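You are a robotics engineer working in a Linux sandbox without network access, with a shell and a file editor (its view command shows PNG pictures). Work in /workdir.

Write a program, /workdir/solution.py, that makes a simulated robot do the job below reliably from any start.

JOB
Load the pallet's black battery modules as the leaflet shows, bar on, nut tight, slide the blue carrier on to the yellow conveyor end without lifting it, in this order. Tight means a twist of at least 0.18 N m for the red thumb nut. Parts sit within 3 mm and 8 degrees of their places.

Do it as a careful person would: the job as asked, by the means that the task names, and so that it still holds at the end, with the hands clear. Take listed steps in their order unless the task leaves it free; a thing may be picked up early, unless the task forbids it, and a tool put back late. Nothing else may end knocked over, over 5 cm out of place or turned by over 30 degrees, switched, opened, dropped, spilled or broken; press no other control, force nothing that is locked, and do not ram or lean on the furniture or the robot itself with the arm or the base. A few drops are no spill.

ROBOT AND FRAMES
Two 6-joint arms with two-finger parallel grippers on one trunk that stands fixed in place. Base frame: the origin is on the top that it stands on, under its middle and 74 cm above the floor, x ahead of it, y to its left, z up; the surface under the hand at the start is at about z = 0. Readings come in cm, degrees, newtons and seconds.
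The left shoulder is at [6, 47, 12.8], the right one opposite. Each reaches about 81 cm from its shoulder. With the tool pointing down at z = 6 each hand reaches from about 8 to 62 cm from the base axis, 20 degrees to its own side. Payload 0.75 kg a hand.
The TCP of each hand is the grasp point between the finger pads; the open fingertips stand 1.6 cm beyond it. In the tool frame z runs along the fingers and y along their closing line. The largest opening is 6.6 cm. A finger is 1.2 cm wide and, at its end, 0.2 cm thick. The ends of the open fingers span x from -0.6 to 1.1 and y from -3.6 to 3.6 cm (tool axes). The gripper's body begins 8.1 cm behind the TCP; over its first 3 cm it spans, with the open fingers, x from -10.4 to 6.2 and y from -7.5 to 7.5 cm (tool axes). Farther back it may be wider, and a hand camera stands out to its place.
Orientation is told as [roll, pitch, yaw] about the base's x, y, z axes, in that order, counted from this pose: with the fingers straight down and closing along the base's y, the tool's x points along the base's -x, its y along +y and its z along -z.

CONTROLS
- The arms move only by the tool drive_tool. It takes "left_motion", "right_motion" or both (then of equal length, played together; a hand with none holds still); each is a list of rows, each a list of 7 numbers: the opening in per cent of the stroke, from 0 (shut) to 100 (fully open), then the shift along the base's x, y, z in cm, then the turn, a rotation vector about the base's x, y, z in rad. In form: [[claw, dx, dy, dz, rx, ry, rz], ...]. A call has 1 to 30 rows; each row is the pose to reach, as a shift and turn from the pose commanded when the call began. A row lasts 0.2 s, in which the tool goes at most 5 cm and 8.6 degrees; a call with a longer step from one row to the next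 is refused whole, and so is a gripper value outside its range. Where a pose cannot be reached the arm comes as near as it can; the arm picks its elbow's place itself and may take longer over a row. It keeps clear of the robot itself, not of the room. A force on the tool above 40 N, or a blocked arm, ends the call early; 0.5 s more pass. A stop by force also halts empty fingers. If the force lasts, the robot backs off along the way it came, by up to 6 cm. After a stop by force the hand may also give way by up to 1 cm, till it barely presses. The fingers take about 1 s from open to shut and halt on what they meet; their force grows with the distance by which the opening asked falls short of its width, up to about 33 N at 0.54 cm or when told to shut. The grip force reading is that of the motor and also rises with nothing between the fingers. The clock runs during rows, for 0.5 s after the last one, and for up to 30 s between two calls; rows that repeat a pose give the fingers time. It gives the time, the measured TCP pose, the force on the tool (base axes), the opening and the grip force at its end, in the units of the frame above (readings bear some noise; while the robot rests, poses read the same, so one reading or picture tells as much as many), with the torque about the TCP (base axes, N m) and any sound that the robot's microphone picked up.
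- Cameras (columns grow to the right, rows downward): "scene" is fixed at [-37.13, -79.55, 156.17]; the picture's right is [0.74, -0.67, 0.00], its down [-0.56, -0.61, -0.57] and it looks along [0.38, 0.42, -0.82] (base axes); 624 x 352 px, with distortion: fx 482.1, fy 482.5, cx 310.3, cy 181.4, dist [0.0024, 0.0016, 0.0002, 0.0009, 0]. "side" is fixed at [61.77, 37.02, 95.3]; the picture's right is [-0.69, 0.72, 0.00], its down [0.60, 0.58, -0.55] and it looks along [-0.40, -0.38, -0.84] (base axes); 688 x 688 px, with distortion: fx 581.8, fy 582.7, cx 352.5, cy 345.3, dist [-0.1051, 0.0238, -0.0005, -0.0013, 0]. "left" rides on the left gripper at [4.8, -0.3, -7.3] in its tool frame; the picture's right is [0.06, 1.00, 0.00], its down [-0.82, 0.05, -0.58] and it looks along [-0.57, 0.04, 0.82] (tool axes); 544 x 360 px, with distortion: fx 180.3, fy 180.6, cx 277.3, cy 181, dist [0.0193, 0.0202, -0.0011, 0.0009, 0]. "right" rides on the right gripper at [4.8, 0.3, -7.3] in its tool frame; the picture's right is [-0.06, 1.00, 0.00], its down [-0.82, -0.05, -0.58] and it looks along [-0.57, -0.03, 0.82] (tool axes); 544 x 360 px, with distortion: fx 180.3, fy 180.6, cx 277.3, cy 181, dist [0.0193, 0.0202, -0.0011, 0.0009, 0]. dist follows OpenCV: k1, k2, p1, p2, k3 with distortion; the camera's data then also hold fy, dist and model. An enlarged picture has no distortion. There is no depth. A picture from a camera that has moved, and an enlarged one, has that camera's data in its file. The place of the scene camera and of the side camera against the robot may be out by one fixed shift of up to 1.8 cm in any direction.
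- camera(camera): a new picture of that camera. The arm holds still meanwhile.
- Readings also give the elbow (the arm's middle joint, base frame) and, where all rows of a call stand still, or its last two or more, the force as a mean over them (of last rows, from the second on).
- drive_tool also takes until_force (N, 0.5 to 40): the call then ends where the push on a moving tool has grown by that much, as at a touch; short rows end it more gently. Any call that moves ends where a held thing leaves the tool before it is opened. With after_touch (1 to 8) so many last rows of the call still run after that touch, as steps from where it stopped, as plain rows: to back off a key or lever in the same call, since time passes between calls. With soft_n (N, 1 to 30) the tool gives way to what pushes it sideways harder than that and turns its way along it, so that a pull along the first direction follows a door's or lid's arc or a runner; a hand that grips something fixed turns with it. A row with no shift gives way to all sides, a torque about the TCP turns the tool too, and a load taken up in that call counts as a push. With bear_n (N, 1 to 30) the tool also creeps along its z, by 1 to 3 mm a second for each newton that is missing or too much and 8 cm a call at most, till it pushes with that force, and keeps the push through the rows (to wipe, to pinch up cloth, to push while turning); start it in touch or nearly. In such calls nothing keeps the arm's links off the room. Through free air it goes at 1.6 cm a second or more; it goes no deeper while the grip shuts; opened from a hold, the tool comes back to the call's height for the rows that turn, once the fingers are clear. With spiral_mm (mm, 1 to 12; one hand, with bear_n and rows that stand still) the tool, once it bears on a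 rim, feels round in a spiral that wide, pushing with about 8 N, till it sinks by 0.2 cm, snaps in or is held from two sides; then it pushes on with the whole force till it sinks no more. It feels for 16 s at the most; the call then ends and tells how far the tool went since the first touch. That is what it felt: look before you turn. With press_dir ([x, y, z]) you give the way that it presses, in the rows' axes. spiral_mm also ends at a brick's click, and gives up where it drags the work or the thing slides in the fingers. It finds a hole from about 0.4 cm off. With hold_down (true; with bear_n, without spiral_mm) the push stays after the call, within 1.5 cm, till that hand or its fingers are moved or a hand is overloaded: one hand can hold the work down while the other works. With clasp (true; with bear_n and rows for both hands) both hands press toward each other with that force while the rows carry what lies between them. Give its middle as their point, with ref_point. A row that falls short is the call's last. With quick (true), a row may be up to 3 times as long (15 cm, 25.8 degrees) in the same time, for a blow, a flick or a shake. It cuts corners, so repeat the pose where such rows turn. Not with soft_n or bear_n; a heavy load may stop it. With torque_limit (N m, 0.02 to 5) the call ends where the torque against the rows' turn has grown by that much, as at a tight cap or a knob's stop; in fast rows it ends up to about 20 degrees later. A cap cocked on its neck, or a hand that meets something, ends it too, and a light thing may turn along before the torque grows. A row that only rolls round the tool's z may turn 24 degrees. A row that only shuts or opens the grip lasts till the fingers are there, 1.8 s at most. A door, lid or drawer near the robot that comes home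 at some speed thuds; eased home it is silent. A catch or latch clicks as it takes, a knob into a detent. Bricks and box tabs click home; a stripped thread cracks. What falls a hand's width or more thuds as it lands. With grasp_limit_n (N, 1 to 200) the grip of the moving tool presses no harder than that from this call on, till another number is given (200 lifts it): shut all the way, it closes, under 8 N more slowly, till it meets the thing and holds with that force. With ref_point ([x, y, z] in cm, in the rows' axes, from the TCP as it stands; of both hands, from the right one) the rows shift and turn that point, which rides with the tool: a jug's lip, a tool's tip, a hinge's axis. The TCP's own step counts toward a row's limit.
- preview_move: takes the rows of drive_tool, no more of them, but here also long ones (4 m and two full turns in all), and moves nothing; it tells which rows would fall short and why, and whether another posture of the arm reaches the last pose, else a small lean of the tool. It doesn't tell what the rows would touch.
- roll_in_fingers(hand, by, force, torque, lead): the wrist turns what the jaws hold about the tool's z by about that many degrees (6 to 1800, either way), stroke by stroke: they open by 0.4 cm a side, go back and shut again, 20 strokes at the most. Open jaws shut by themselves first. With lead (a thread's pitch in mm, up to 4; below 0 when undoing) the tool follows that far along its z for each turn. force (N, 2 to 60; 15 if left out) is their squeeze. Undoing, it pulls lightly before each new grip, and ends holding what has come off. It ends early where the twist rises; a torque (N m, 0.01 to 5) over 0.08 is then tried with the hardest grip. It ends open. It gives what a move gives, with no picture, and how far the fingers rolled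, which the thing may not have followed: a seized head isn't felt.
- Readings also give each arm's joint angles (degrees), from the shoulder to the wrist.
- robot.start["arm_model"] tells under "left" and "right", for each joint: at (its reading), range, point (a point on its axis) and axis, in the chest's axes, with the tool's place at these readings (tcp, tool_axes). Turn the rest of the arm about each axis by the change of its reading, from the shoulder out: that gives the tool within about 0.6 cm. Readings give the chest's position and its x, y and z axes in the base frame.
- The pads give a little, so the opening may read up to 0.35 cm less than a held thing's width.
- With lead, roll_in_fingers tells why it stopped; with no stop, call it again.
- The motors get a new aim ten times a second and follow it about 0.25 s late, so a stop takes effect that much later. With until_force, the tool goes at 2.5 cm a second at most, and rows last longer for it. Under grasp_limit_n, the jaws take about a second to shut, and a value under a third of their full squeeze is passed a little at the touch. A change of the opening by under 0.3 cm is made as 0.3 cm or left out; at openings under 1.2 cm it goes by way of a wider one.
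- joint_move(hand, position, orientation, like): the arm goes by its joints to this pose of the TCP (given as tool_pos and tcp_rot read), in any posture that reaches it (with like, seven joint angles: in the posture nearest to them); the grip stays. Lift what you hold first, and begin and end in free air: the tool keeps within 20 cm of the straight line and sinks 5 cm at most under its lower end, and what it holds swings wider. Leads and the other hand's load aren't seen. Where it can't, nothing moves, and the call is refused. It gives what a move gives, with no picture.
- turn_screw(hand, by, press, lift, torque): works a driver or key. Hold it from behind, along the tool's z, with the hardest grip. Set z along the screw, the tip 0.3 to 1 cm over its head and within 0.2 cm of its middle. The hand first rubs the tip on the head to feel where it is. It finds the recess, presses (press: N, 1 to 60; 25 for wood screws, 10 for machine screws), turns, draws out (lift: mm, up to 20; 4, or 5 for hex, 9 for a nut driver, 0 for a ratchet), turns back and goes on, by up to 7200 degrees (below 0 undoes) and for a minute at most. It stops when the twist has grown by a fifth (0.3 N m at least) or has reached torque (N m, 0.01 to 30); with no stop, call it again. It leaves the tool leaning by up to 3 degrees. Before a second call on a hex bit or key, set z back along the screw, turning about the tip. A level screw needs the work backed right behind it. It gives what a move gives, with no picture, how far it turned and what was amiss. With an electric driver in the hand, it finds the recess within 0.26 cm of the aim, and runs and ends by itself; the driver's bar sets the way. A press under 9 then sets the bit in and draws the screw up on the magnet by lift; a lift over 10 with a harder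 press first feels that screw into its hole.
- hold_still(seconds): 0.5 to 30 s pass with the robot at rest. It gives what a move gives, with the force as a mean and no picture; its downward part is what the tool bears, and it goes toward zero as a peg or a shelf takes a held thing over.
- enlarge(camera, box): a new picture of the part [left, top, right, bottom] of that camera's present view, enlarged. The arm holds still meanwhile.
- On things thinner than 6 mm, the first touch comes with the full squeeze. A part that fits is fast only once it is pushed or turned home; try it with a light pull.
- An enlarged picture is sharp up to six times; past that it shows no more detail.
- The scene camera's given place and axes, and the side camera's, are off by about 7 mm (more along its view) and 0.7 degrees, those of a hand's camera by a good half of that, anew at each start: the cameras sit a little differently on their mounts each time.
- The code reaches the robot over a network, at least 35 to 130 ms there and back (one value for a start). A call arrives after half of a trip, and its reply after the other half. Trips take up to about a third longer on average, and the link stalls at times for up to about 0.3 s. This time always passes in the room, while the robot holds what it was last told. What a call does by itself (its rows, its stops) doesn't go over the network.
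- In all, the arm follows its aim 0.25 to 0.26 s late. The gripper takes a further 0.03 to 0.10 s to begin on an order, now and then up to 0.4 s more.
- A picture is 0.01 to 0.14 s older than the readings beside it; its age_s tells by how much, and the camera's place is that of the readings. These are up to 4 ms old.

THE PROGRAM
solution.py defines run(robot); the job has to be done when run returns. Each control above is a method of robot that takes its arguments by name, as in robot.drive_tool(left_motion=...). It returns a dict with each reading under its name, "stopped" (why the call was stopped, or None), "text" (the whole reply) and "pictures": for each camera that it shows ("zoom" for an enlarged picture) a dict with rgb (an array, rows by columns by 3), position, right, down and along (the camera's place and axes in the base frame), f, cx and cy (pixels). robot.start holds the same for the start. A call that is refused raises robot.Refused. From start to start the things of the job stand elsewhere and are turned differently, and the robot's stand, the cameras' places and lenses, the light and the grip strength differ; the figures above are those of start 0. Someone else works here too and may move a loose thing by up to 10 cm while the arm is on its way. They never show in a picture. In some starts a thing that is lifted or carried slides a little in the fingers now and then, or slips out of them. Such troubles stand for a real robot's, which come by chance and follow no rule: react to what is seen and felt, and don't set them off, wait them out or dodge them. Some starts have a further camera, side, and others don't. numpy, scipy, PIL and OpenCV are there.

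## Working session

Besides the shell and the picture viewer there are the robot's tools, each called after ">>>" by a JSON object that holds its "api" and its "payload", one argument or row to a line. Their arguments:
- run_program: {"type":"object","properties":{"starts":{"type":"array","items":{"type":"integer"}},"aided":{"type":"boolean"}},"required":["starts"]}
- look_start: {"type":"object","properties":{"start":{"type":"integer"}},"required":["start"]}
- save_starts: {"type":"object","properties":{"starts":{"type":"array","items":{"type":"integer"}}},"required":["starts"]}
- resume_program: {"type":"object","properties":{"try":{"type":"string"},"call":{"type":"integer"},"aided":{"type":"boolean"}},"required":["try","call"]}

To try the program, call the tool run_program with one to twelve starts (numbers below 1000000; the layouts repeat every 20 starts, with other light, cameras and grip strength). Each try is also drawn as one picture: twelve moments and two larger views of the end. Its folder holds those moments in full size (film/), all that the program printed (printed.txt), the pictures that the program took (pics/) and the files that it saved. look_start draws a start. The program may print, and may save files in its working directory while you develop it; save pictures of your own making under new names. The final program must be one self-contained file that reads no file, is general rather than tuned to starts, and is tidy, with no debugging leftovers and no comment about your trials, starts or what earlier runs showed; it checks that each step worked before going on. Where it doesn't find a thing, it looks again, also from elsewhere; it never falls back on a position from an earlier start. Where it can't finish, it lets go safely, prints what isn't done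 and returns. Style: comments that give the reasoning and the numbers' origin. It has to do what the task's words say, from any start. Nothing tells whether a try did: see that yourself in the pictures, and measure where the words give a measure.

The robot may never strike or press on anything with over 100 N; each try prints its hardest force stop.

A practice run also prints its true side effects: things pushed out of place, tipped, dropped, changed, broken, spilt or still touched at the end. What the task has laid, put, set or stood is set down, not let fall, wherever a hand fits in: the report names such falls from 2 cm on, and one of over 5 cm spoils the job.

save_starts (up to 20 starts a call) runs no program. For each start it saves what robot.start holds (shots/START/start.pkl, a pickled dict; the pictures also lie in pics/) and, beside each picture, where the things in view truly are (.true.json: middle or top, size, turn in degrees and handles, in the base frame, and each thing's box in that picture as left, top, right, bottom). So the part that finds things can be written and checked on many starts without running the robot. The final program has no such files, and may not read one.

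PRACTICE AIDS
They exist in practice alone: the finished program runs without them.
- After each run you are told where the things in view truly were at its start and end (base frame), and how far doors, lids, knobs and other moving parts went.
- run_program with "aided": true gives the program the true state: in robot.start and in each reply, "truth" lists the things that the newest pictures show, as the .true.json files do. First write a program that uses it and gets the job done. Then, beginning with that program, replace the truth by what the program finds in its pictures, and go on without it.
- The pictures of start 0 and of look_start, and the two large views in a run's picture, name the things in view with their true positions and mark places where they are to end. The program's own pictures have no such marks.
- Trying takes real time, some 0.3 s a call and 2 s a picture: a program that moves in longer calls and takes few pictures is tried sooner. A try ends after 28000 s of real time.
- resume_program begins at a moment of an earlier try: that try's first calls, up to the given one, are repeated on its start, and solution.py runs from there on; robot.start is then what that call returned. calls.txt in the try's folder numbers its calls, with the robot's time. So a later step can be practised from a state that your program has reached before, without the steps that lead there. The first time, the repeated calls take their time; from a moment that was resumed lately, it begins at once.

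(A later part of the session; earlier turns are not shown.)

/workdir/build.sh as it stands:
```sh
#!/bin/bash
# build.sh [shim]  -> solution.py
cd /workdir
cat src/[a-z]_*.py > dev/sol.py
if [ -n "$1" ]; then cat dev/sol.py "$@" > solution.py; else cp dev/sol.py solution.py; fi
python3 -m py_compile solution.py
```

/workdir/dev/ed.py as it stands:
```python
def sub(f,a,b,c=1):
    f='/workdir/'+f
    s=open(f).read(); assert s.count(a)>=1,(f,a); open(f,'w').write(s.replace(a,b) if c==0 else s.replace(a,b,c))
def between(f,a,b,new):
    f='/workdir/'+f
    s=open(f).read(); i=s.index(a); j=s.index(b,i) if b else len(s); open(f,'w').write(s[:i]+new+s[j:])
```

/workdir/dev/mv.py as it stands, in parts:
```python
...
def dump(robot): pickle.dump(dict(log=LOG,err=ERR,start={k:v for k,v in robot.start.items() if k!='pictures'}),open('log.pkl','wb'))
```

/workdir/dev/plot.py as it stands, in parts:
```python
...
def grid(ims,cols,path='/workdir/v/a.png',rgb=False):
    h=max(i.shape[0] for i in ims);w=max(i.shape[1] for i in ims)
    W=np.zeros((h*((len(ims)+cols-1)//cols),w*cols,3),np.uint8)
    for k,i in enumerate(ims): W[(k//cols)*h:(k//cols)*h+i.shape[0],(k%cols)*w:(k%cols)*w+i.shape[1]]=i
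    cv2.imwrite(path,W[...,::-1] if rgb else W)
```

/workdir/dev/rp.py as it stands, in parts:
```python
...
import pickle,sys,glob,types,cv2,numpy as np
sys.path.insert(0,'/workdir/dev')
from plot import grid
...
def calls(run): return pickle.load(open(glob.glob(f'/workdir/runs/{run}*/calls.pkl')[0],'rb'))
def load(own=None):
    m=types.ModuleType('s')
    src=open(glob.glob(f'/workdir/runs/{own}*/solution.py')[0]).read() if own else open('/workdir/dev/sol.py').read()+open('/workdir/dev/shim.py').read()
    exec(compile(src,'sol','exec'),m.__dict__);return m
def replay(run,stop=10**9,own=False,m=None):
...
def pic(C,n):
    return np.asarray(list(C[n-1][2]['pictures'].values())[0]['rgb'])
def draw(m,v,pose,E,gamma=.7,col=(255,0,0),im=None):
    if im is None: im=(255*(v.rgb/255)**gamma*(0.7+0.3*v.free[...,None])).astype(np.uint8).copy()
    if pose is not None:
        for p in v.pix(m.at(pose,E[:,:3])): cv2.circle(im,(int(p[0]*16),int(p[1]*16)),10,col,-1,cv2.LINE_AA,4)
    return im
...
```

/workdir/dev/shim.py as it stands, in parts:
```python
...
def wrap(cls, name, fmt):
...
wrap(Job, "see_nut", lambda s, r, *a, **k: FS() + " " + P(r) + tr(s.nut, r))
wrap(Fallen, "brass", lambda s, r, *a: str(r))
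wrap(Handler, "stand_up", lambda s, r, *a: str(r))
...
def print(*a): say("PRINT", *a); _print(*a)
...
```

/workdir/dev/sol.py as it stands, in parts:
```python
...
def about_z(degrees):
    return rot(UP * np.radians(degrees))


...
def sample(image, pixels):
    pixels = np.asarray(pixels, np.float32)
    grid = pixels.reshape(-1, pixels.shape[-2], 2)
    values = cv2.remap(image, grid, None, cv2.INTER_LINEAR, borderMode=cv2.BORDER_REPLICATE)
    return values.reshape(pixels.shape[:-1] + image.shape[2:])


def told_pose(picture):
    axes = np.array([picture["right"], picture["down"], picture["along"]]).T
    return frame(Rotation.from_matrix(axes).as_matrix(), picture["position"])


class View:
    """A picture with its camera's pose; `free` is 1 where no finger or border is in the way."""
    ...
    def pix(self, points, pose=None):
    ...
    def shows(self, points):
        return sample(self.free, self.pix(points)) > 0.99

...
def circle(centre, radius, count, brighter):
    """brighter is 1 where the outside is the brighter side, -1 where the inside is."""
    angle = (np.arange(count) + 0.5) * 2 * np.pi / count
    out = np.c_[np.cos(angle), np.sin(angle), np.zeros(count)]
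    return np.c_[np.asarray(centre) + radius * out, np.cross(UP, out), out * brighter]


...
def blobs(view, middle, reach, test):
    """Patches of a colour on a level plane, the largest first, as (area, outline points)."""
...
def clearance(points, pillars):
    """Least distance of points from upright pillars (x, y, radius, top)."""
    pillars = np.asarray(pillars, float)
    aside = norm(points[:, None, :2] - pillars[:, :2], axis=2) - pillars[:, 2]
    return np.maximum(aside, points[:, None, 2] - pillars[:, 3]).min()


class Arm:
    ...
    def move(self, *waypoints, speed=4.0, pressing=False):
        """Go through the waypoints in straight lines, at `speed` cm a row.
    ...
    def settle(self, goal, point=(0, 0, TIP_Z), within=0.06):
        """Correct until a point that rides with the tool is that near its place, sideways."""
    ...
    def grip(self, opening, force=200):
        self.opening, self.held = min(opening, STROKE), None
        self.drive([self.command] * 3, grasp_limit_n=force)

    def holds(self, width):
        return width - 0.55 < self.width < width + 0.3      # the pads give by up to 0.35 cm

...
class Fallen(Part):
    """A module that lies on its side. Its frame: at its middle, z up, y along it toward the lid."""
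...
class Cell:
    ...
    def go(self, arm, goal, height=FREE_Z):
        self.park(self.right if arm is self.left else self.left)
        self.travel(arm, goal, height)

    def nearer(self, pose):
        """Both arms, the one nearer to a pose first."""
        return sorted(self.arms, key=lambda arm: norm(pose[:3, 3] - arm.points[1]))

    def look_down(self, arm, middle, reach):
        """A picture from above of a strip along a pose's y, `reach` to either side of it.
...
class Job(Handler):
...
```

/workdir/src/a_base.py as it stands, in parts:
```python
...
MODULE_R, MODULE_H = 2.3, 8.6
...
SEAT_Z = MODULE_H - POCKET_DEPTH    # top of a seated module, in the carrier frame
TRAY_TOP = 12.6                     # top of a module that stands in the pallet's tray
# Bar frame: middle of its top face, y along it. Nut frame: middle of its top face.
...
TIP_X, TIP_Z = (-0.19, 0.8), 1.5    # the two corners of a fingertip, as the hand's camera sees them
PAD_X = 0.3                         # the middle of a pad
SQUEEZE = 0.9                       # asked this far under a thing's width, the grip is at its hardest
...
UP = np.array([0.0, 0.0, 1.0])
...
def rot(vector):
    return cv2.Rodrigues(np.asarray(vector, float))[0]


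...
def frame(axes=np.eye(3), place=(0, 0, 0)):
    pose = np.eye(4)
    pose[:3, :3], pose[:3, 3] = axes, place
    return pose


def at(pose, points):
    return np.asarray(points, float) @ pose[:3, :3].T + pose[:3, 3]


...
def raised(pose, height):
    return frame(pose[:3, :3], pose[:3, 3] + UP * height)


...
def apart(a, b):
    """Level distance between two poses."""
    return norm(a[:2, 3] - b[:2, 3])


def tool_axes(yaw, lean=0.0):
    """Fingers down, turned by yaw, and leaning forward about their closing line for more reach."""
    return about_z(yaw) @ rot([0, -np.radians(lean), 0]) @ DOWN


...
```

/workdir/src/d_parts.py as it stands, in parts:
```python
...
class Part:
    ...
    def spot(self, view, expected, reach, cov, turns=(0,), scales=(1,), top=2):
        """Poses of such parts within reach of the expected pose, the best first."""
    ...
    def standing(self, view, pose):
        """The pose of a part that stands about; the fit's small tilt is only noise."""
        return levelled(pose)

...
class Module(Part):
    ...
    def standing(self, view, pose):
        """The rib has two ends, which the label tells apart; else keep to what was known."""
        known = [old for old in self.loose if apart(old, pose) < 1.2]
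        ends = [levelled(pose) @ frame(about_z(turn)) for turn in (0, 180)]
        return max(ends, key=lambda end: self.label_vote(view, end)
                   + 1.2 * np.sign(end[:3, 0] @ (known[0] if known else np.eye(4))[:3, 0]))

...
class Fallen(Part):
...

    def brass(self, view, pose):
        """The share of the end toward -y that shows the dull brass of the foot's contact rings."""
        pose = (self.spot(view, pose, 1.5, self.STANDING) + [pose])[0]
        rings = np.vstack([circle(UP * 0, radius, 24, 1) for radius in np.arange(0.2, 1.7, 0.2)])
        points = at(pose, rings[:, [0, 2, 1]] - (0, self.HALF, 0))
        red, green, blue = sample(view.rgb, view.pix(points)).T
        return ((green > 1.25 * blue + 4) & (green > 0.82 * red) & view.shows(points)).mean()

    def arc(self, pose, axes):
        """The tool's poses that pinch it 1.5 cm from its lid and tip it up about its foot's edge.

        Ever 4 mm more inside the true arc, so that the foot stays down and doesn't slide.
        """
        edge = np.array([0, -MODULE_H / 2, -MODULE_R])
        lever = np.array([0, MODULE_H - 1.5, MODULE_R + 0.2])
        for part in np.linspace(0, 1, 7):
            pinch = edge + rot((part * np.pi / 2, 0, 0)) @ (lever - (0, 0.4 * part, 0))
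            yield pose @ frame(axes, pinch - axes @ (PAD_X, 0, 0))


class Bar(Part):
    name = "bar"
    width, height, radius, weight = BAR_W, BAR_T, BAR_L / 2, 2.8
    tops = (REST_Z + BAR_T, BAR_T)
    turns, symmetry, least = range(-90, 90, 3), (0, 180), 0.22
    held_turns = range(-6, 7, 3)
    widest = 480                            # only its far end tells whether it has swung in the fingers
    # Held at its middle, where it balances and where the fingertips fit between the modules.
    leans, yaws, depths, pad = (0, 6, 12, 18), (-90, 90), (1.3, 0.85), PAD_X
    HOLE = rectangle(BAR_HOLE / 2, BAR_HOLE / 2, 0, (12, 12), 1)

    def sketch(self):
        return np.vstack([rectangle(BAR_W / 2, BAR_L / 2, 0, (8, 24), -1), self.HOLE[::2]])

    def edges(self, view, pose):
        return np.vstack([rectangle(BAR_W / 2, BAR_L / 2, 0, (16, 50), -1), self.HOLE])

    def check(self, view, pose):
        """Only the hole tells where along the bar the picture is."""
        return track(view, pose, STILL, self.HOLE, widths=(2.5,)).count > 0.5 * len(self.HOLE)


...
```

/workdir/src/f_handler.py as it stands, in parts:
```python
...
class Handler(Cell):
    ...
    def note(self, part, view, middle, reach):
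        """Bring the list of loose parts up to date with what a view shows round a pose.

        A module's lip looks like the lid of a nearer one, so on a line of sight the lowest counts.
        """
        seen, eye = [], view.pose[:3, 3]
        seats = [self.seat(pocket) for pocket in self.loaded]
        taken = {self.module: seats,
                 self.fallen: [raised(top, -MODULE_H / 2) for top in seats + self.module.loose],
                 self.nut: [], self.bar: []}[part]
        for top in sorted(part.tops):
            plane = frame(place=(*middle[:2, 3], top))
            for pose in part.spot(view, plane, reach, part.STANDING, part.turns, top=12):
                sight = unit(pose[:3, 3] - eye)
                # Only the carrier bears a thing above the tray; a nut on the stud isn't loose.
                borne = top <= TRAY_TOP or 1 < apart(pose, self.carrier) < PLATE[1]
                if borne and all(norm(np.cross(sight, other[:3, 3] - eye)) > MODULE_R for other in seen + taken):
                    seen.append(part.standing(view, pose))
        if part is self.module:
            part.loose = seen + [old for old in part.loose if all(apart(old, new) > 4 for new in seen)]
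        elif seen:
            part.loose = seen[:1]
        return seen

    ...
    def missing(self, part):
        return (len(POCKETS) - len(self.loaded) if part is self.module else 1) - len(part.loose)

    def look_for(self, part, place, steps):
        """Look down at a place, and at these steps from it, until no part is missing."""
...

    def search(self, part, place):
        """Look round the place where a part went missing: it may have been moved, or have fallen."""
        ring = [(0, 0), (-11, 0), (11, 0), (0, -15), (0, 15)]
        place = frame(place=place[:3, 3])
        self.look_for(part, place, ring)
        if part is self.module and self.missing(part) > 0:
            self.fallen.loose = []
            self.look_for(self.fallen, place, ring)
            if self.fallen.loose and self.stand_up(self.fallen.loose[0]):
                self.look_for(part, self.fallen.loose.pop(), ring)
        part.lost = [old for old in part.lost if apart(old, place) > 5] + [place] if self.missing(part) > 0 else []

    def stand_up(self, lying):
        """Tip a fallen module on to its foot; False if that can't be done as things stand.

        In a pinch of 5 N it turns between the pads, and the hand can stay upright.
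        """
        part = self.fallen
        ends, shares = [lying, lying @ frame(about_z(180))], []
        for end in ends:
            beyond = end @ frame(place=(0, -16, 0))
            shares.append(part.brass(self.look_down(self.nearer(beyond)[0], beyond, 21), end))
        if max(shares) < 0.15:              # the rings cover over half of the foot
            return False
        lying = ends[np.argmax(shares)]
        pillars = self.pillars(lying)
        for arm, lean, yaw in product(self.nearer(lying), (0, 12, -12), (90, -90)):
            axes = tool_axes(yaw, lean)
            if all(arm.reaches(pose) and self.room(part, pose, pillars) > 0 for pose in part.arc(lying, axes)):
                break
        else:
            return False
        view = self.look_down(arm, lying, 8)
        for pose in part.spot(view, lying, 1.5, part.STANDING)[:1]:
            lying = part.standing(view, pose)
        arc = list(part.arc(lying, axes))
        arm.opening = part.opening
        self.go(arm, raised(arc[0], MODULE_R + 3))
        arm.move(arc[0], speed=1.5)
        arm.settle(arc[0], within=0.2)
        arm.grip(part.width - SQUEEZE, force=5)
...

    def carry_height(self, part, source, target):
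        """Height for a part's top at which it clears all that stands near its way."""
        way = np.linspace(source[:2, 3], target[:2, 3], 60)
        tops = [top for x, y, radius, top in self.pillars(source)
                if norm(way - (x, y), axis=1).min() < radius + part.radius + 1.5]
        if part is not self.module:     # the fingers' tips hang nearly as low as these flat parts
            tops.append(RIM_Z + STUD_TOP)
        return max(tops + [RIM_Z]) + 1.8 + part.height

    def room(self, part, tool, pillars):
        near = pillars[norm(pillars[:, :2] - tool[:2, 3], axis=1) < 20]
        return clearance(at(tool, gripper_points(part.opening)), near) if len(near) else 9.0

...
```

>>> {"api": "resume_program", "payload": {
  "try": "016_start72",
  "call": 68,
  "aided": true
}}

```text
start 72: the program ran to its end; ended at 638 s after 380 calls; force stops 0; side effects: none; picture: runs/020_start72/film.png
truly, at the start (base frame, cm): compact battery module middle [35.4, 36.0, 8.3], turned -98.0 degrees; compact battery module middle [36.4, 29.3, 8.3], turned -50.0 degrees; compact battery module middle [37.2, 22.6, 8.3], turned -117.0 degrees; compact battery module middle [38.1, 15.8, 8.3], turned -85.0 degrees; compact battery module middle [26.5, 34.7, 8.3], turned -67.0 degrees; compact battery module middle [27.4, 27.9, 8.3], turned -77.0 degrees; compact battery module middle [28.5, 21.3, 8.3], turned -99.0 degrees; compact battery module middle [29.6, 14.5, 8.3], turned -109.0 degrees; hold-down bar middle [49.8, -37.9, 5.5], turned -99.0 degrees; red thumb nut middle [47.2, -54.1, 5.7], turned -99.0 degrees; blue carrier middle [32.5, -10.2, 10.4], turned -90.0 degrees; shallow cardboard tray middle [32.4, 25.3, 5.0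], turned -82.0 degrees; quarter pallet middle [32.4, 25.3, 1.8], turned -82.0 degrees; conveyor roller middle [32.5, -24.3, 3.0], turned to 0.0 degrees (shut 0.0, open 360.0); conveyor roller middle [32.5, -29.3, 3.0], turned to 0.0 degrees (shut 0.0, open 360.0); conveyor roller middle [32.5, -34.4, 3.0], turned to 0.0 degrees (shut 0.0, open 360.0)
truly, at the end (base frame, cm): compact battery module middle [28.4, -13.4, 9.7], turned -89.0 degrees; compact battery module middle [36.5, -0.3, 9.7], turned -89.0 degrees; compact battery module middle [36.5, -13.3, 9.7], turned -89.0 degrees; compact battery module middle [33.9, 16.6, 6.3], turned -83.0 degrees; compact battery module middle [28.5, -20.0, 9.7], turned -90.0 degrees; compact battery module middle [36.5, -6.7, 9.7], turned -89.0 degrees; compact battery module middle [18.9, -8.1, 2.3], turned -146.0 degrees; compact battery module middle [36.7, -20.0, 9.7], turned -90.0 degrees; hold-down bar middle [49.8, -37.9, 5.5], turned -99.0 degrees; red thumb nut middle [47.2, -54.1, 5.7], turned -99.0 degrees; blue carrier middle [32.5, -10.1, 10.4], turned -90.0 degrees; conveyor roller middle [32.5, -39.4, 3.0], turned to 0.0 degrees (shut 0.0, open 360.0); conveyor roller middle [32.5, -44.5, 3.0], turned to 0.0 degrees (shut 0.0, open 360.0); conveyor roller middle [32.5, -34.4, 3.0], turned to 0.0 degrees (shut 0.0, open 360.0); conveyor roller middle [32.5, -49.5, 3.0], turned to 0.0 degrees (shut 0.0, open 360.0); conveyor roller middle [32.5, -29.3, 3.0], turned to 0.0 degrees (shut 0.0, open 360.0)
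truly, parts that move: conveyor roller turns from 0 (shut) to 360 (open) degrees: 0 at the start, 0 to 0 on the way, 0 at the end; conveyor roller turns from 0 (shut) to 360 (open) degrees: 0 at the start, 0 to 0 on the way, 0 at the end; conveyor roller turns from 0 (shut) to 360 (open) degrees: 0 at the start, 0 to 0 on the way, 0 at the end; conveyor roller turns from 0 (shut) to 360 (open) degrees: 0 at the start, 0 to 0 on the way, 0 at the end; conveyor roller turns from 0 (shut) to 360 (open) degrees: 0 at the start, 0 to 0 on the way, 0 at the end; conveyor roller turns from 0 (shut) to 360 (open) degrees: 0 at the start, 0 to 0 on the way, 0 at the end; conveyor roller turns from 0 (shut) to 360 (open) degrees: 0 at the start, 0 to 0 on the way, 0 at the end; conveyor roller turns from 0 (shut) to 360 (open) degrees: -3.3 at the start, -3.3 to 2.7 on the way, -2.8 at the end
pushed [34.46 15.32 22.38] h-36.8 t0.6 5.51 [([33.8, 17.5, 6.3], -83.0, 90)]
after [49.35 25.64 30.23] h-83.0 t11.6 6.61 [([33.8, 17.5, 6.3], -83.0, 90)]
The module: it slipped out of the fingers.
Stopped: no module is to be seen. Not done: loading the modules, putting the bar on, tightening the nut, sliding the carrier.
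```

```bash
cd /workdir; grep -E "fallen|brass|stand_up|PRINT|STOPPED|see_nut|roll [0-9]" runs/020_start72/log.txt | cut -c1-150 | head -70
```

```text
[  6] PRINT pushed [34.46 15.32 22.38] h-36.8 t0.6 5.51 [([33.8, 17.5, 6.3], -83.0, 90)]
[ 19] note fallen module 37/0.49 36/0.47 24/0.32 15/0.23 20/0.48 20/0.47 24/0.39 28/0.68
[ 21] brass 0.0
[ 23] brass 0.0
[ 23] stand_up False
[ 24] PRINT after [49.35 25.64 30.23] h-83.0 t11.6 6.61 [([33.8, 17.5, 6.3], -83.0, 90)]
[ 41] STOPPED drive_tool stopped in row 7 (right hand): the held thing left the tool; the commanded pose is now the measured one
[ 41] PRINT The module: it slipped out of the fingers.
[ 58] note fallen module 61/0.80 60/0.79 27/0.73 27/0.73 24/0.83 24/0.83 27/0.73 26/0.70
[ 60] brass 0.0
[ 63] brass 0.6041666666666666
[ 63] stand_up False
[206] note fallen module 37/0.49 38/0.50 29/0.38 23/0.30 28/0.37 30/0.48 30/0.48 25/0.33
[208] brass 0.0
[210] brass 0.0
[210] stand_up False
[225] note fallen module 60/0.79 59/0.78 27/0.73 27/0.73 24/0.83 24/0.83 28/0.76 27/0.73
[227] brass 0.0
[230] brass 0.65625
[230] stand_up False
[250] note fallen module 37/0.49 37/0.49 21/0.28 37/0.49 36/0.47 38/0.61 34/0.54 13/0.17
[252] brass 0.0
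[254] brass 0.0
[254] stand_up False
[274] note fallen module 26/0.38 37/0.49 33/0.43 23/0.44 21/0.40 24/0.37 24/0.32 33/0.43
[276] brass 0.0
[278] brass 0.0
[278] stand_up False
[298] note fallen module 38/0.50 37/0.49 27/0.36 51/0.67 49/0.64 23/0.30 42/0.55 37/0.49
[300] brass 0.0
[302] brass 0.0
[302] stand_up False
[322] note fallen module 38/0.59 36/0.56 26/0.48 24/0.45 32/0.52 29/0.48 33/0.53 30/0.48
[324] brass 0.0
[326] brass 0.0
[326] stand_up False
[345] note fallen module 38/0.50 37/0.49 24/0.38 37/0.49 36/0.47 24/0.44 23/0.43 25/0.38
[347] note fallen module 16/0.47 16/0.47 18/0.37 21/0.50 20/0.44 21/0.28 32/0.42 32/0.42
[349] note fallen module 30/0.58 29/0.56 22/0.61 22/0.61 29/0.59 28/0.57 29/0.46 26/0.41
[351] note fallen module 30/0.39 38/0.50 36/0.47 37/0.49 37/0.49 25/0.33 36/0.47 35/0.46
[353] note fallen module 37/0.49 36/0.47 37/0.49 33/0.43 27/0.36 24/0.32 31/0.41 32/0.42
[373] note fallen module 37/0.50 36/0.49 32/0.49 29/0.45 23/0.30 30/0.51 26/0.44 17/0.63
[375] brass 0.0
[377] brass 0.0
[377] stand_up False
[377] PRINT Stopped: no module is to be seen. Not done: loading the modules, putting the bar on, tightening the nut, sliding the carrier.
```

```bash
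cd /workdir; grep -A1 -E "note fallen" runs/020_start72/log.txt | grep "^     " | cut -c1-120; cat > dev/q8.py <<'E'
import sys; sys.path.insert(0,'/workdir/dev')
from rp import *
import io,contextlib,pickle
with contextlib.redirect_stdout(io.StringIO()): m=replay(sys.argv[1],own=True)
F=m.Fallen(); ims=[]
views={n:v for n,v,f,E in m.VIEWS}
for n in map(int,sys.argv[2:]):
    V=[x for x in m.VIEWS if x[0]==n]; im=None
    for _,v,f,E in V:
        if f.share>0.6 and f.count>42: im=draw(m,v,f.pose,E,im=im)
    ims.append(im if im is not None else draw(m,v,None,None))
pickle.dump({n:vars(v) for n,v in views.items() if n in (19,21,23,58,60,63,206,225,250,274,298,322,345,347,349,351,353,373)},open('dev/fv.pkl','wb'))
grid(ims,3,rgb=True)
E
python3 dev/q8.py 020_start72 19 58 206 250 298 345 | tail -15
```

```text
        [33.83 17.16  6.3 ] h-82.9 t0.0| err [ 0.03 -0.34  0.  ] trueyaw 7 tilt 90
        [18.99 -8.38  2.3 ] h33.2 t0.0| err [ 0.09 -0.28  0.  ] trueyaw -56 tilt 90
        [33.93 16.29  6.3 ] h-82.9 t0.0| err [ 0.03 -0.31  0.  ] trueyaw 7 tilt 90
        [18.97 -8.4   2.3 ] h33.2 t0.0| err [ 0.07 -0.3   0.  ] trueyaw -56 tilt 90
        [34.01 16.13  6.3 ] h-83.0 t0.0| err [ 0.11 -0.47  0.  ] trueyaw 7 tilt 90
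        [34.19 16.12  6.3 ] h-83.0 t0.0| err [ 0.29 -0.48  0.  ] trueyaw 7 tilt 90
        [33.93 16.23  6.3 ] h-82.9 t0.0| err [ 0.03 -0.37  0.  ] trueyaw 7 tilt 90
        [34.06 16.16  6.3 ] h-83.2 t0.0| err [ 0.16 -0.44  0.  ] trueyaw 7 tilt 90
        [34.02 16.19  6.3 ] h-83.0 t0.0| err [ 0.12 -0.41  0.  ] trueyaw 7 tilt 90
```

View /workdir/v/a.png

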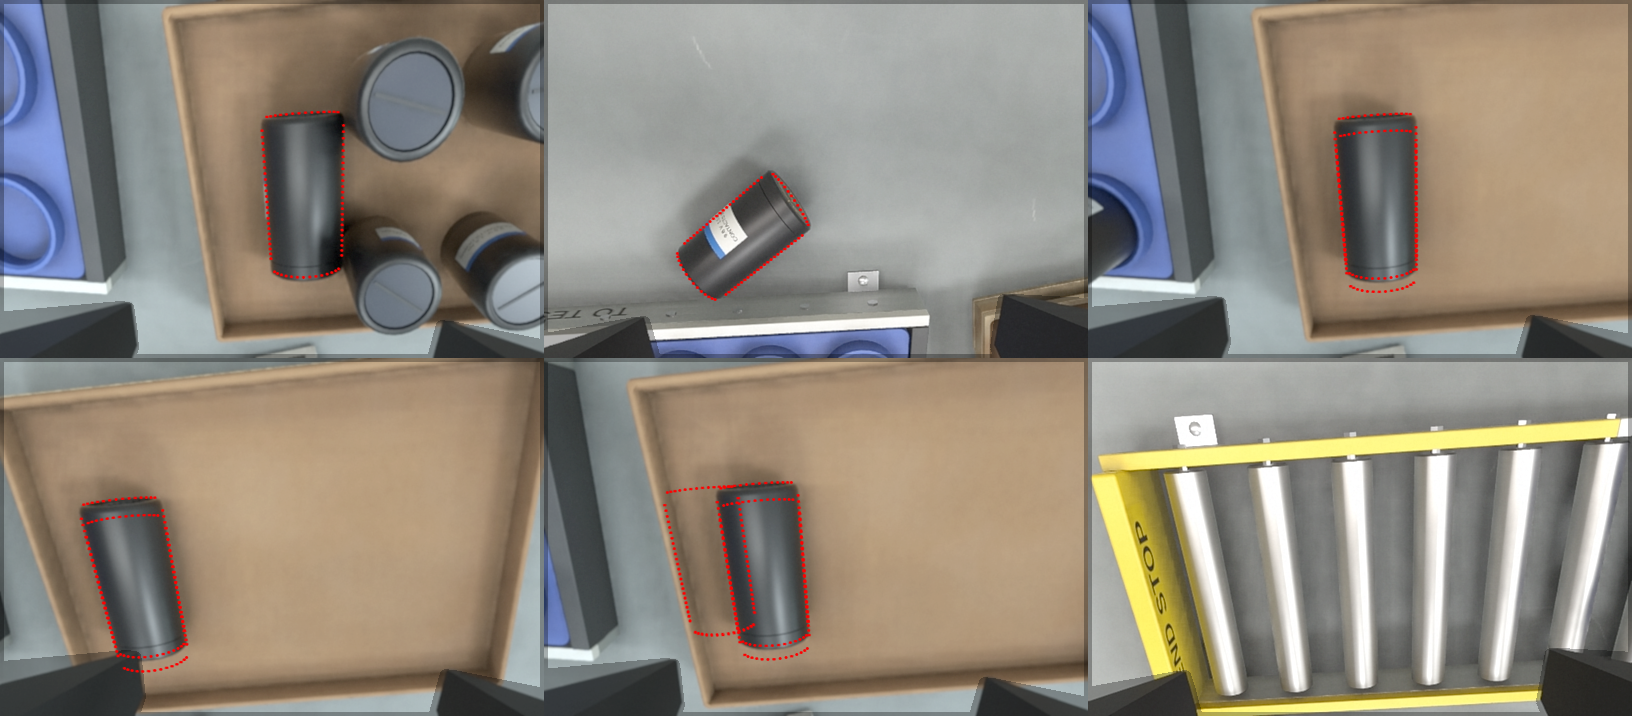

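```bash
cd /workdir; sed -n '/^\[20[7-9]\]/p' runs/020_start72/log.txt | cut -c1-130; python3 - <<'E'
import sys; sys.path.insert(0,'dev')
from rp import *
st,C=calls('020_start72')
ims=[pic(C,n).copy() for n in (208,210,63)]
grid(ims,3,rgb=True)
E
```

```text
[207] move l t=409 to [18.31 15.3  29.31] h-82.9 t0.0 err [ 0.16 -0.07 -0.43] 1.0deg F[ 1.6 -3.2  2.2] w6.55
[208] brass 0.0
[209] move l t=412 to [49.36 24.82 30.54] h-82.9 t12.0 err [ 0.1  -0.06 -0.85] 1.0deg F[-7.5  2.7 -4.7] w6.55
```

View /workdir/v/a.png

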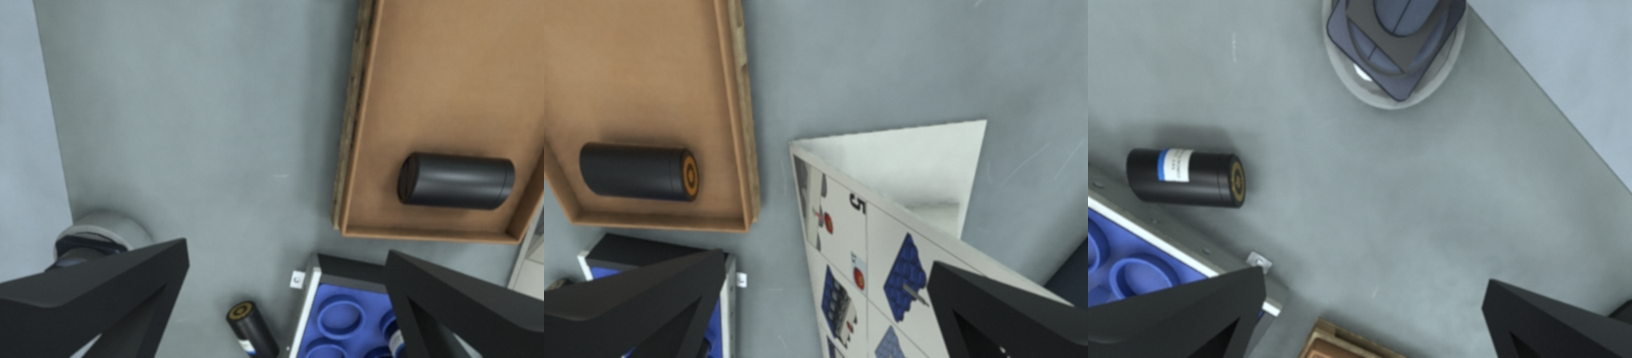

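```bash
cd /workdir; python3 - <<'E'
import sys; sys.path.insert(0,'dev')
from rp import *
st,C=calls('020_start72')
st,C=calls('016_start72')
print(st['pictures'].keys())
ims=[pic(C,n).copy() for n in (246,254)]+[np.asarray(st['pictures']['scene']['rgb'])[:,:544].copy()]
ims=[cv2.resize(i,(544,360)) if i.shape[:2]!=(360,544) else i for i in ims]
grid(ims,3,rgb=True)
E
```

```text
dict_keys(['scene', 'right', 'left', 'side'])
```

View /workdir/v/a.png

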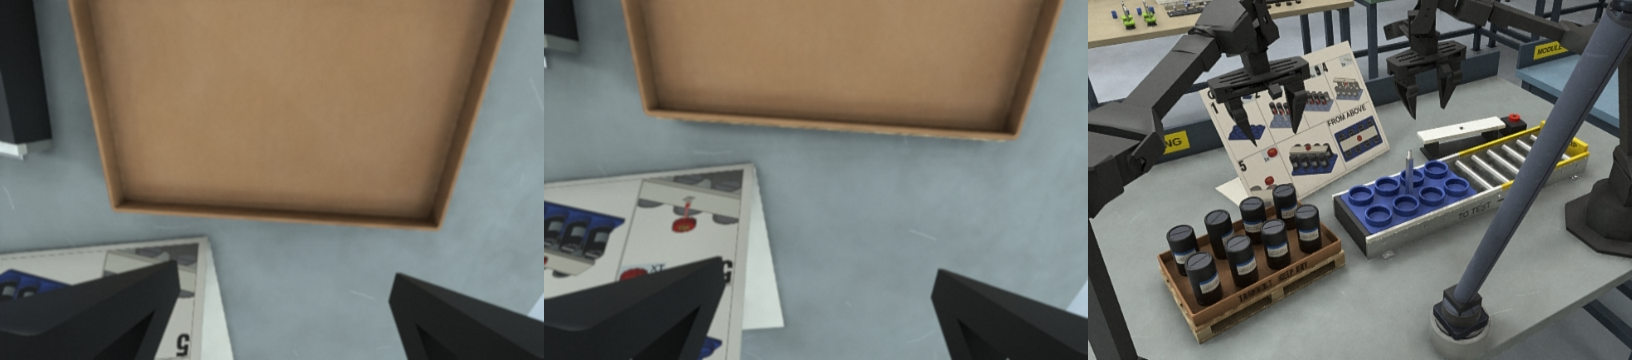

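```bash
cd /workdir; python3 - <<'E'
import sys; sys.path.insert(0,'dev')
from rp import *
m=load(); st,C=calls('016_start72'); p=st['pictures']['scene']; v=m.View(p,m.told_pose(p)); print(v.rgb.shape)
h=v.rgb.shape[0]/360
px=np.array([(112,97),(261,43),(301,151)])*[1,h]
from scipy.optimize import least_squares
def f(x):
    br=np.array([x[0],x[1],0.3]); u=m.about_z(x[2])[:,1]; n=m.about_z(x[2])[:,0]
    tr=br+n*x[3]+m.UP*x[4]; tl=tr+u*x[5]
    return (v.pix(np.array([tl,tr,br]))-px).ravel()
r=least_squares(f,[55,-15,10,12,25,40]); print(r.x.round(1),r.cost)
E
```

```text
(352, 624, 3)
[ 56.3 -21.4  17.2  13.4  26.1  41.8] 7.800256630825365e-27
```

```bash
cd /workdir; python3 - <<'E'
import sys; sys.path.insert(0,'dev')
from ed import *
between('src/d_parts.py','    def brass(','class Bar(Part):','''    def brass(self, view, pose):
        """How warm in colour the end toward -y looks; the foot has contact rings of brass."""
        pose = (self.spot(view, pose, 1.5, self.STANDING) + [pose])[0]
        rings = np.vstack([circle(UP * 0, radius, 24, 1) for radius in np.arange(0.2, 1.7, 0.2)])
        points = at(pose, rings[:, [0, 2, 1]] - (0, self.HALF, 0))
        red, _, blue = sample(view.rgb, view.pix(points)).T
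        return np.median((red - blue) * view.shows(points)) / np.median(view.grey)

    def arc(self, pose, axes, pinch, drag):
        """The tool's poses that pinch it so far from its lid, drag it along, and tip it up.

        They end 4 mm inside the true arc about the foot's edge, so that this edge stays down.
        """
        edge = np.array([0, -MODULE_H / 2, -MODULE_R])
        lever = np.array([0, MODULE_H - pinch, MODULE_R + 0.2])
        points = [edge + lever] + [
            edge + (0, drag, 0) + rot((part * np.pi / 2, 0, 0)) @ (lever - (0, 0.4 * part, 0))
            for part in np.linspace(0, 1, 7)]
        return [pose @ frame(axes, point - axes @ (PAD_X, 0, 0)) for point in points]

    def sweep(self, pose, axes, side):
        """The tool's poses that roll it 3 cm aside, with one fingertip just behind its top."""
        return [pose @ frame(axes, (side * aside, 0, TIP_Z + 1.5)) for aside in (0.9, 4.4)]


''')
between('src/f_handler.py','    def search(self','    def carry_height(self','''    def search(self, part, place):
        """Look round the place where a part went missing: it may have been moved, or have fallen."""
        ring = [(0, 0), (-11, 0), (11, 0), (0, -15), (0, 15)]
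        place = frame(place=place[:3, 3])
        self.look_for(part, place, ring)
        for _ in range(5 if part is self.module else 0):
            self.fallen.loose = []
            if self.missing(part) > 0:
                self.look_for(self.fallen, place, ring)
            lying = next(filter(self.stand_up, self.fallen.loose), None)
            if lying is None:
                break
            self.look_for(part, lying, ring[:1])
        # One that can't be got at now may lie free once its neighbours are loaded.
        others = [old for old in part.lost if apart(old, place) > 5]
        part.lost = others + [place] if self.missing(part) > 0 else []

    def toward_lid(self, lying):
        """A fallen module's pose with y toward its lid, from a look at each end; None if in doubt."""
        ends, warmth = [lying, lying @ frame(about_z(180))], []
        for end in ends:
            beyond = end @ frame(place=(0, -16, 0))
            warmth.append(self.fallen.brass(self.look_down(self.nearer(beyond)[0], beyond, 21), end))
        # A foot shows 0.2 or more; a lid 0, or 0.1 where it mirrors the brown tray.
        return ends[np.argmax(warmth)] if max(warmth) > max(min(warmth) + 0.06, 0.1) else None

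    def stand_up(self, lying):
        """Tip a fallen module on to its foot, or roll it to where that can be done; else False.

        In a pinch of 5 N it turns between the pads, so the hand can stay upright.
        """
        part, lying = self.fallen, self.toward_lid(lying)
        if lying is None:
            return False
        for arm, lean, yaw in product(self.nearer(lying), (0, 12, -12), (90, -90)):
            axes = tool_axes(yaw, lean)
            if all(map(arm.reaches, part.arc(lying, axes, 1.5, 0))):
                break
        else:
            return False
        view, pillars = self.look_down(arm, lying, 12), self.pillars(lying)
        for pose in part.spot(view, lying, 1.5, part.STANDING)[:1]:
            lying = part.standing(view, pose)
        for area, outline in blobs(view, (*lying[:2, 3], TRAY_RIM), 14, is_brown):
            if area > 10 and lying[2, 3] < TRAY_RIM - 2:      # it lies beside the pallet
                pillars = np.vstack([pillars, [(x, y, 0, TRAY_RIM) for x, y in outline[::3]]])
        for side, drag, pinch in product((0, -1, 1), (0, 4), (1.5, 3)):
            arc = part.arc(lying @ frame(place=(3 * side, 0, 0)), axes, pinch, drag)
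            way = part.sweep(lying, axes, side) if side else arc
            if (clearance(arc[-1][None, :3, 3] * [1, 1, 0], pillars) > MODULE_R
                    and all(self.room(part, pose, pillars) > -0.2 for pose in arc + way)):
                break
        else:
            return False
        arm.opening = part.opening
        self.go(arm, raised(way[0], 4))
        arm.move(way[0], speed=1.5)
        arm.settle(way[0], within=0.2)
        if not side:
            arm.grip(part.width - SQUEEZE, force=5)
        if side or arm.holds(part.width):
            arm.move(*way[1:], speed=1.2, pressing=True)
            arm.move(arm.pose, pressing=True)
        arm.grip(part.opening)
        arm.move(raised(arm.pose, 5), speed=2)
        return True

''')
sub('src/f_handler.py','''        elif seen:
            part.loose = seen[:1]''','''        elif seen:
            part.loose = seen''')
sub('src/a_base.py','''TRAY_TOP = 12.6 ''','''TRAY_RIM = 6.0                      # height of the rim of the pallet's tray
TRAY_TOP = 12.6 ''')
sub('dev/shim.py','wrap(Fallen, "brass", lambda s, r, *a: str(r))','wrap(Fallen, "brass", lambda s, r, *a: f"{r:.2f}")')
E
grep -n "loose" src/f_handler.py | head -30; grep -n "note fallen\|PRINT" runs/020_start72/log.txt | head -4 | cut -c1-80; sed -n '/^\[19[5-9]\]/,/^\[201\]/p' runs/020_start72/log.txt | cut -c1-130; tail -3 runs/020_start72/calls.txt
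```

```text
8:        """Bring the list of loose parts up to date with what a view shows round a pose.
15:                 self.fallen: [raised(top, -MODULE_H / 2) for top in seats + self.module.loose],
21:                # Only the carrier bears a thing above the tray; a nut on the stud isn't loose.
26:            part.loose = seen + [old for old in part.loose if all(apart(old, new) > 4 for new in seen)]
28:            part.loose = seen
43:        return (len(POCKETS) - len(self.loaded) if part is self.module else 1) - len(part.loose)
57:        for place in () if part.loose else self.hints(part):
59:            if part.loose:
63:        if not part.loose:
72:            self.fallen.loose = []
75:            lying = next(filter(self.stand_up, self.fallen.loose), None)
170:        others = self.module.loose + self.fallen.loose
180:        part.loose = [other for other in part.loose if other is not source]
193:        part.loose = [other for other in part.loose if other is not seen[0]]
241:        part.loose.append(spot)
268:                if not part.loose:
271:                source = min(part.loose, key=lambda pose: (pose[2, 3] > part.height + 2, apart(pose, target)))
6:[  6] PRINT pushed [34.46 15.32 22.38] h-36.8 t0.6 5.51 [([33.8, 17.5, 6.3], -
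32:[ 19] note fallen module 37/0.49 36/0.47 24/0.32 15/0.23 20/0.48 20/0.47 24/0
39:[ 24] PRINT after [49.35 25.64 30.23] h-83.0 t11.6 6.61 [([33.8, 17.5, 6.3], 
61:[ 41] PRINT The module: it slipped out of the fingers.
[195] move l t=392 to [34.76 15.64 29.31] h-0.0 t0.0 err [ 0.39  0.13 -0.64] 1.2deg F[-4.6  5.3 -4.5] w6.55
[196] note module 30/0.42 19/0.26 32/0.44 26/0.36 28/0.39 21/0.29 26/0.36 26/0.36
[197] move l t=394 to [23.76 15.64 29.31] h-0.0 t0.0 err [ 0.1  -0.07 -0.46] 0.5deg F[ 2.7 -4.7  3.2] w6.55
[198] note module 42/0.58 33/0.46 35/0.49 30/0.42 31/0.43 27/0.38 28/0.39 35/0.49
[199] move l t=396 to [41.63 15.64 30.54] h-0.0 t12.0 err [ 0.01 -0.21 -0.48] 1.0deg F[-4.3  4.  -4.3] w6.55
[200] note module 25/0.57 14/0.33 16/0.31 12/0.29 27/0.38 37/0.51 23/0.32 26/0.36
[201] move l t=399 to [24.51  2.03 32.06] h-0.0 t24.0 err [ 0.09 -0.2  -0.74] 0.9deg F[-0.9  4.8 -1.6] w6.55
446 633.0 s drive_tool
447 636.3 s drive_tool
448 637.5 s drive_tool
```

```bash
cd /workdir; python3 - <<'E'
import sys; sys.path.insert(0,'dev')
from ed import *
sub('src/f_handler.py','''        elif seen:
            part.loose = seen''','''        elif seen:
            part.loose = seen if part is self.fallen else seen[:1]''')
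E
python3 dev/mkresume.py 020_start72 194 load_modules | tail -1; cat > dev/exp.py <<'E'

_lm = Job.load_modules
def experiment(s):
    s.module.lost = [frame(place=(35, 15, 0)), frame(place=(15, -3, 0))]
    s.left.unsure = s.right.unsure = True
    _lm(s)
Job.load_modules = experiment
E
./build.sh dev/shim.py dev/state.py dev/exp.py
```

```text
resume at call 262
```

>>> {"api": "resume_program", "payload": {
  "try": "020_start72",
  "call": 262,
  "aided": true
}}

```text
start 72: the program ran to its end; ended at 1047 s after 462 calls; force stops 5, the hardest at 53 N; side effects: none; picture: runs/021_start72/film.png
truly, at the start (base frame, cm): compact battery module middle [35.4, 36.0, 8.3], turned -98.0 degrees; compact battery module middle [36.4, 29.3, 8.3], turned -50.0 degrees; compact battery module middle [37.2, 22.6, 8.3], turned -117.0 degrees; compact battery module middle [38.1, 15.8, 8.3], turned -85.0 degrees; compact battery module middle [26.5, 34.7, 8.3], turned -67.0 degrees; compact battery module middle [27.4, 27.9, 8.3], turned -77.0 degrees; compact battery module middle [28.5, 21.3, 8.3], turned -99.0 degrees; compact battery module middle [29.6, 14.5, 8.3], turned -109.0 degrees; hold-down bar middle [49.8, -37.9, 5.5], turned -99.0 degrees; red thumb nut middle [47.2, -54.1, 5.7], turned -99.0 degrees; blue carrier middle [32.5, -10.2, 10.4], turned -90.0 degrees; shallow cardboard tray middle [32.4, 25.3, 5.0], turned -82.0 degrees; quarter pallet middle [32.4, 25.3, 1.8], turned -82.0 degrees; conveyor roller middle [32.5, -24.3, 3.0], turned to 0.0 degrees (shut 0.0, open 360.0); conveyor roller middle [32.5, -29.3, 3.0], turned to 0.0 degrees (shut 0.0, open 360.0); conveyor roller middle [32.5, -34.4, 3.0], turned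 to 0.0 degrees (shut 0.0, open 360.0)
truly, at the end (base frame, cm): compact battery module middle [28.5, -6.9, 9.7], turned -90.0 degrees; compact battery module middle [36.5, -0.3, 9.7], turned -90.0 degrees; compact battery module middle [36.6, -14.2, 18.3], turned -98.0 degrees; compact battery module middle [28.4, -0.3, 9.7], turned -90.0 degrees; compact battery module middle [11.4, -2.3, 4.7], turned -84.0 degrees; compact battery module middle [7.8, -8.1, 2.3], turned -34.0 degrees; compact battery module middle [36.6, -13.5, 9.7], turned -94.0 degrees; compact battery module middle [36.7, -20.1, 9.7], turned -90.0 degrees; hold-down bar middle [49.8, -37.9, 5.5], turned -99.0 degrees; red thumb nut middle [47.2, -54.1, 5.7], turned -99.0 degrees; blue carrier middle [32.5, -10.3, 10.4], turned -90.0 degrees; conveyor roller middle [32.5, -39.4, 3.0], turned to 0.0 degrees (shut 0.0, open 360.0); conveyor roller middle [32.5, -44.5, 3.0], turned to 0.0 degrees (shut 0.0, open 360.0); conveyor roller middle [32.5, -34.4, 3.0], turned to 0.0 degrees (shut 0.0, open 360.0); conveyor roller middle [32.5, -49.5, 3.0], turned to 0.0 degrees (shut 0.0, open 360.0); conveyor roller middle [32.5, -29.3, 3.0], turned to 0.0 degrees (shut 0.0, open 360.0)
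truly, parts that move: conveyor roller turns from 0 (shut) to 360 (open) degrees: 0 at the start, 0 to 0 on the way, 0 at the end; conveyor roller turns from 0 (shut) to 360 (open) degrees: 0 at the start, 0 to 0 on the way, 0 at the end; conveyor roller turns from 0 (shut) to 360 (open) degrees: 0 at the start, 0 to 0 on the way, 0 at the end; conveyor roller turns from 0 (shut) to 360 (open) degrees: 0 at the start, 0 to 0 on the way, 0 at the end; conveyor roller turns from 0 (shut) to 360 (open) degrees: 0 at the start, 0 to 0 on the way, 0 at the end; conveyor roller turns from 0 (shut) to 360 (open) degrees: 0 at the start, 0 to 0 on the way, 0 at the end; conveyor roller turns from 0 (shut) to 360 (open) degrees: 0 at the start, 0 to 0 on the way, 0 at the end; conveyor roller turns from 0 (shut) to 360 (open) degrees: -2.4 at the start, -2.5 to 3.9 on the way, 3.9 at the end
The module: stopped in row 5 (left hand): the force on the tool passed its limit at 51 N (the readings are from after the stop); the commanded pose is now the measured one.
The module: stopped in row 5 (left hand): the force on the tool passed its limit at 53 N (the readings are from after the stop); the commanded pose is now the measured one.
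The module: stopped in row 5 (left hand): the force on the tool passed its limit at 46 N (the readings are from after the stop); the commanded pose is now the measured one.
The module: stopped in row 5 (left hand): the force on the tool passed its limit at 50 N (the readings are from after the stop); the commanded pose is now the measured one.
Stopped: the carrier is no longer to be seen. Not done: loading the modules, putting the bar on, tightening the nut, sliding the carrier.
```

```bash
cd /workdir; grep -E -A0 "fallen|brass|stand_up|PRINT|STOPPED|see_nut|roll [0-9]|tilt 90" runs/021_start72/log.txt | cut -c1-130 | head -70
```

```text
[ 14] note fallen module 38/0.50 37/0.49 30/0.39 24/0.32 30/0.48 28/0.45 26/0.34 32/0.42
        [33.88 16.3   6.3 ] h-82.9 t0.0| err [-0.02 -0.3   0.  ] trueyaw 7 tilt 90
--
[ 16] brass 0.05
--
[ 18] brass 0.44
--
[ 28] stand_up True
--
[ 32] note fallen module 33/0.85 32/0.82 10/0.34 31/0.50 29/0.47 34/0.45 32/0.42 8/0.27
--
[ 34] note fallen module 34/0.59 29/0.50 31/0.63 28/0.57 15/0.52 14/0.48 32/0.52 28/0.46
--
[ 36] note fallen module 30/0.77 28/0.72 15/0.50 15/0.50 30/0.39 26/0.70 26/0.70 36/0.47
--
[ 38] note fallen module 25/0.33 24/0.32 24/0.37 24/0.37 14/0.32 24/0.80 24/0.80 23/0.30
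--
[ 40] note fallen module 27/0.36 24/0.32 21/0.50 17/0.38 23/0.40 23/0.40 21/0.72 18/0.62
--
[ 57] note fallen module 42/0.67 42/0.67 41/0.54 41/0.54 40/0.70 38/0.67 52/0.79 51/0.77
        [ 7.83 -8.23  2.3 ] h-33.8 t0.0| err [-0.07 -0.33  0.  ] trueyaw 56 tilt 90
--
[ 59] brass -0.02
--
[ 62] brass -0.06
[ 62] stand_up False
--
[ 90] note fallen module 34/0.85 32/0.80 31/0.50 30/0.48 11/0.35 35/0.46 33/0.43 9/0.29
--
[ 92] note fallen module 33/0.56 31/0.53 31/0.63 29/0.59 34/0.52 32/0.49 24/0.41 24/0.41
--
[ 94] note fallen module 28/0.80 25/0.74 15/0.50 15/0.50 30/0.39 22/0.67 22/0.67 29/0.38
--
[ 96] note fallen module 25/0.33 26/0.34 24/0.37 24/0.80 24/0.80 14/0.32 25/0.38 24/0.32
--
[ 98] note fallen module 25/0.68 25/0.66 26/0.34 25/0.33 1/0.05 1/0.07 1/0.07 1/0.07
--
[113] note fallen module 42/0.67 42/0.67 43/0.57 41/0.54 41/0.72 38/0.67 24/0.32 51/0.77
        [ 7.75 -8.42  2.3 ] h-33.7 t0.0| err [-0.05 -0.32  0.  ] trueyaw 56 tilt 90
--
[115] brass -0.02
--
[118] brass -0.06
[118] stand_up False
--
[138] note fallen module 15/0.94 15/0.94 16/0.76 17/0.81 15/0.58 15/0.58 24/0.75 24/0.75
--
[140] note fallen module 22/0.96 22/0.96 23/0.37 25/0.33 33/0.50 31/0.47 2/0.14 13/0.65
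--
[142] note fallen module 33/0.43 32/0.42 24/0.32 35/0.56 33/0.53 45/0.59 44/0.58 24/0.41
--
[144] note fallen module 20/0.41 17/0.35 38/0.50 38/0.50 28/0.82 28/0.82 18/0.26 24/0.83
--
[146] note fallen module 38/0.50 38/0.50 24/0.32 28/0.62 28/0.62 24/0.69 24/0.69 24/0.39
--
[166] note fallen module 24/0.36 20/0.37 26/0.46 25/0.45 36/0.65 29/0.54 18/0.29 31/0.52
--
[168] note fallen module 38/0.50 37/0.49 24/0.49 24/0.49 24/0.49 24/0.49 20/0.29 22/0.59
--
[170] note fallen module 24/0.96 24/0.96 41/0.54 40/0.53 35/0.46 25/0.33 20/0.95 21/0.95
        [47.33 13.57  2.3 ] h10.2 t0.0| err [ 0.23 -0.93  0.  ] trueyaw -80 tilt 90
--
[173] brass -0.01
--
[176] brass 0.14
--
[185] stand_up True
--
[189] note fallen module 60/0.79 50/0.66 24/0.36 32/0.42 32/0.42 44/0.58 39/0.51 16/0.26
        [45.78 21.21  2.3 ] h10.3 t0.0| err [ 0.08 -0.49  0.  ] trueyaw -79 tilt 90
```

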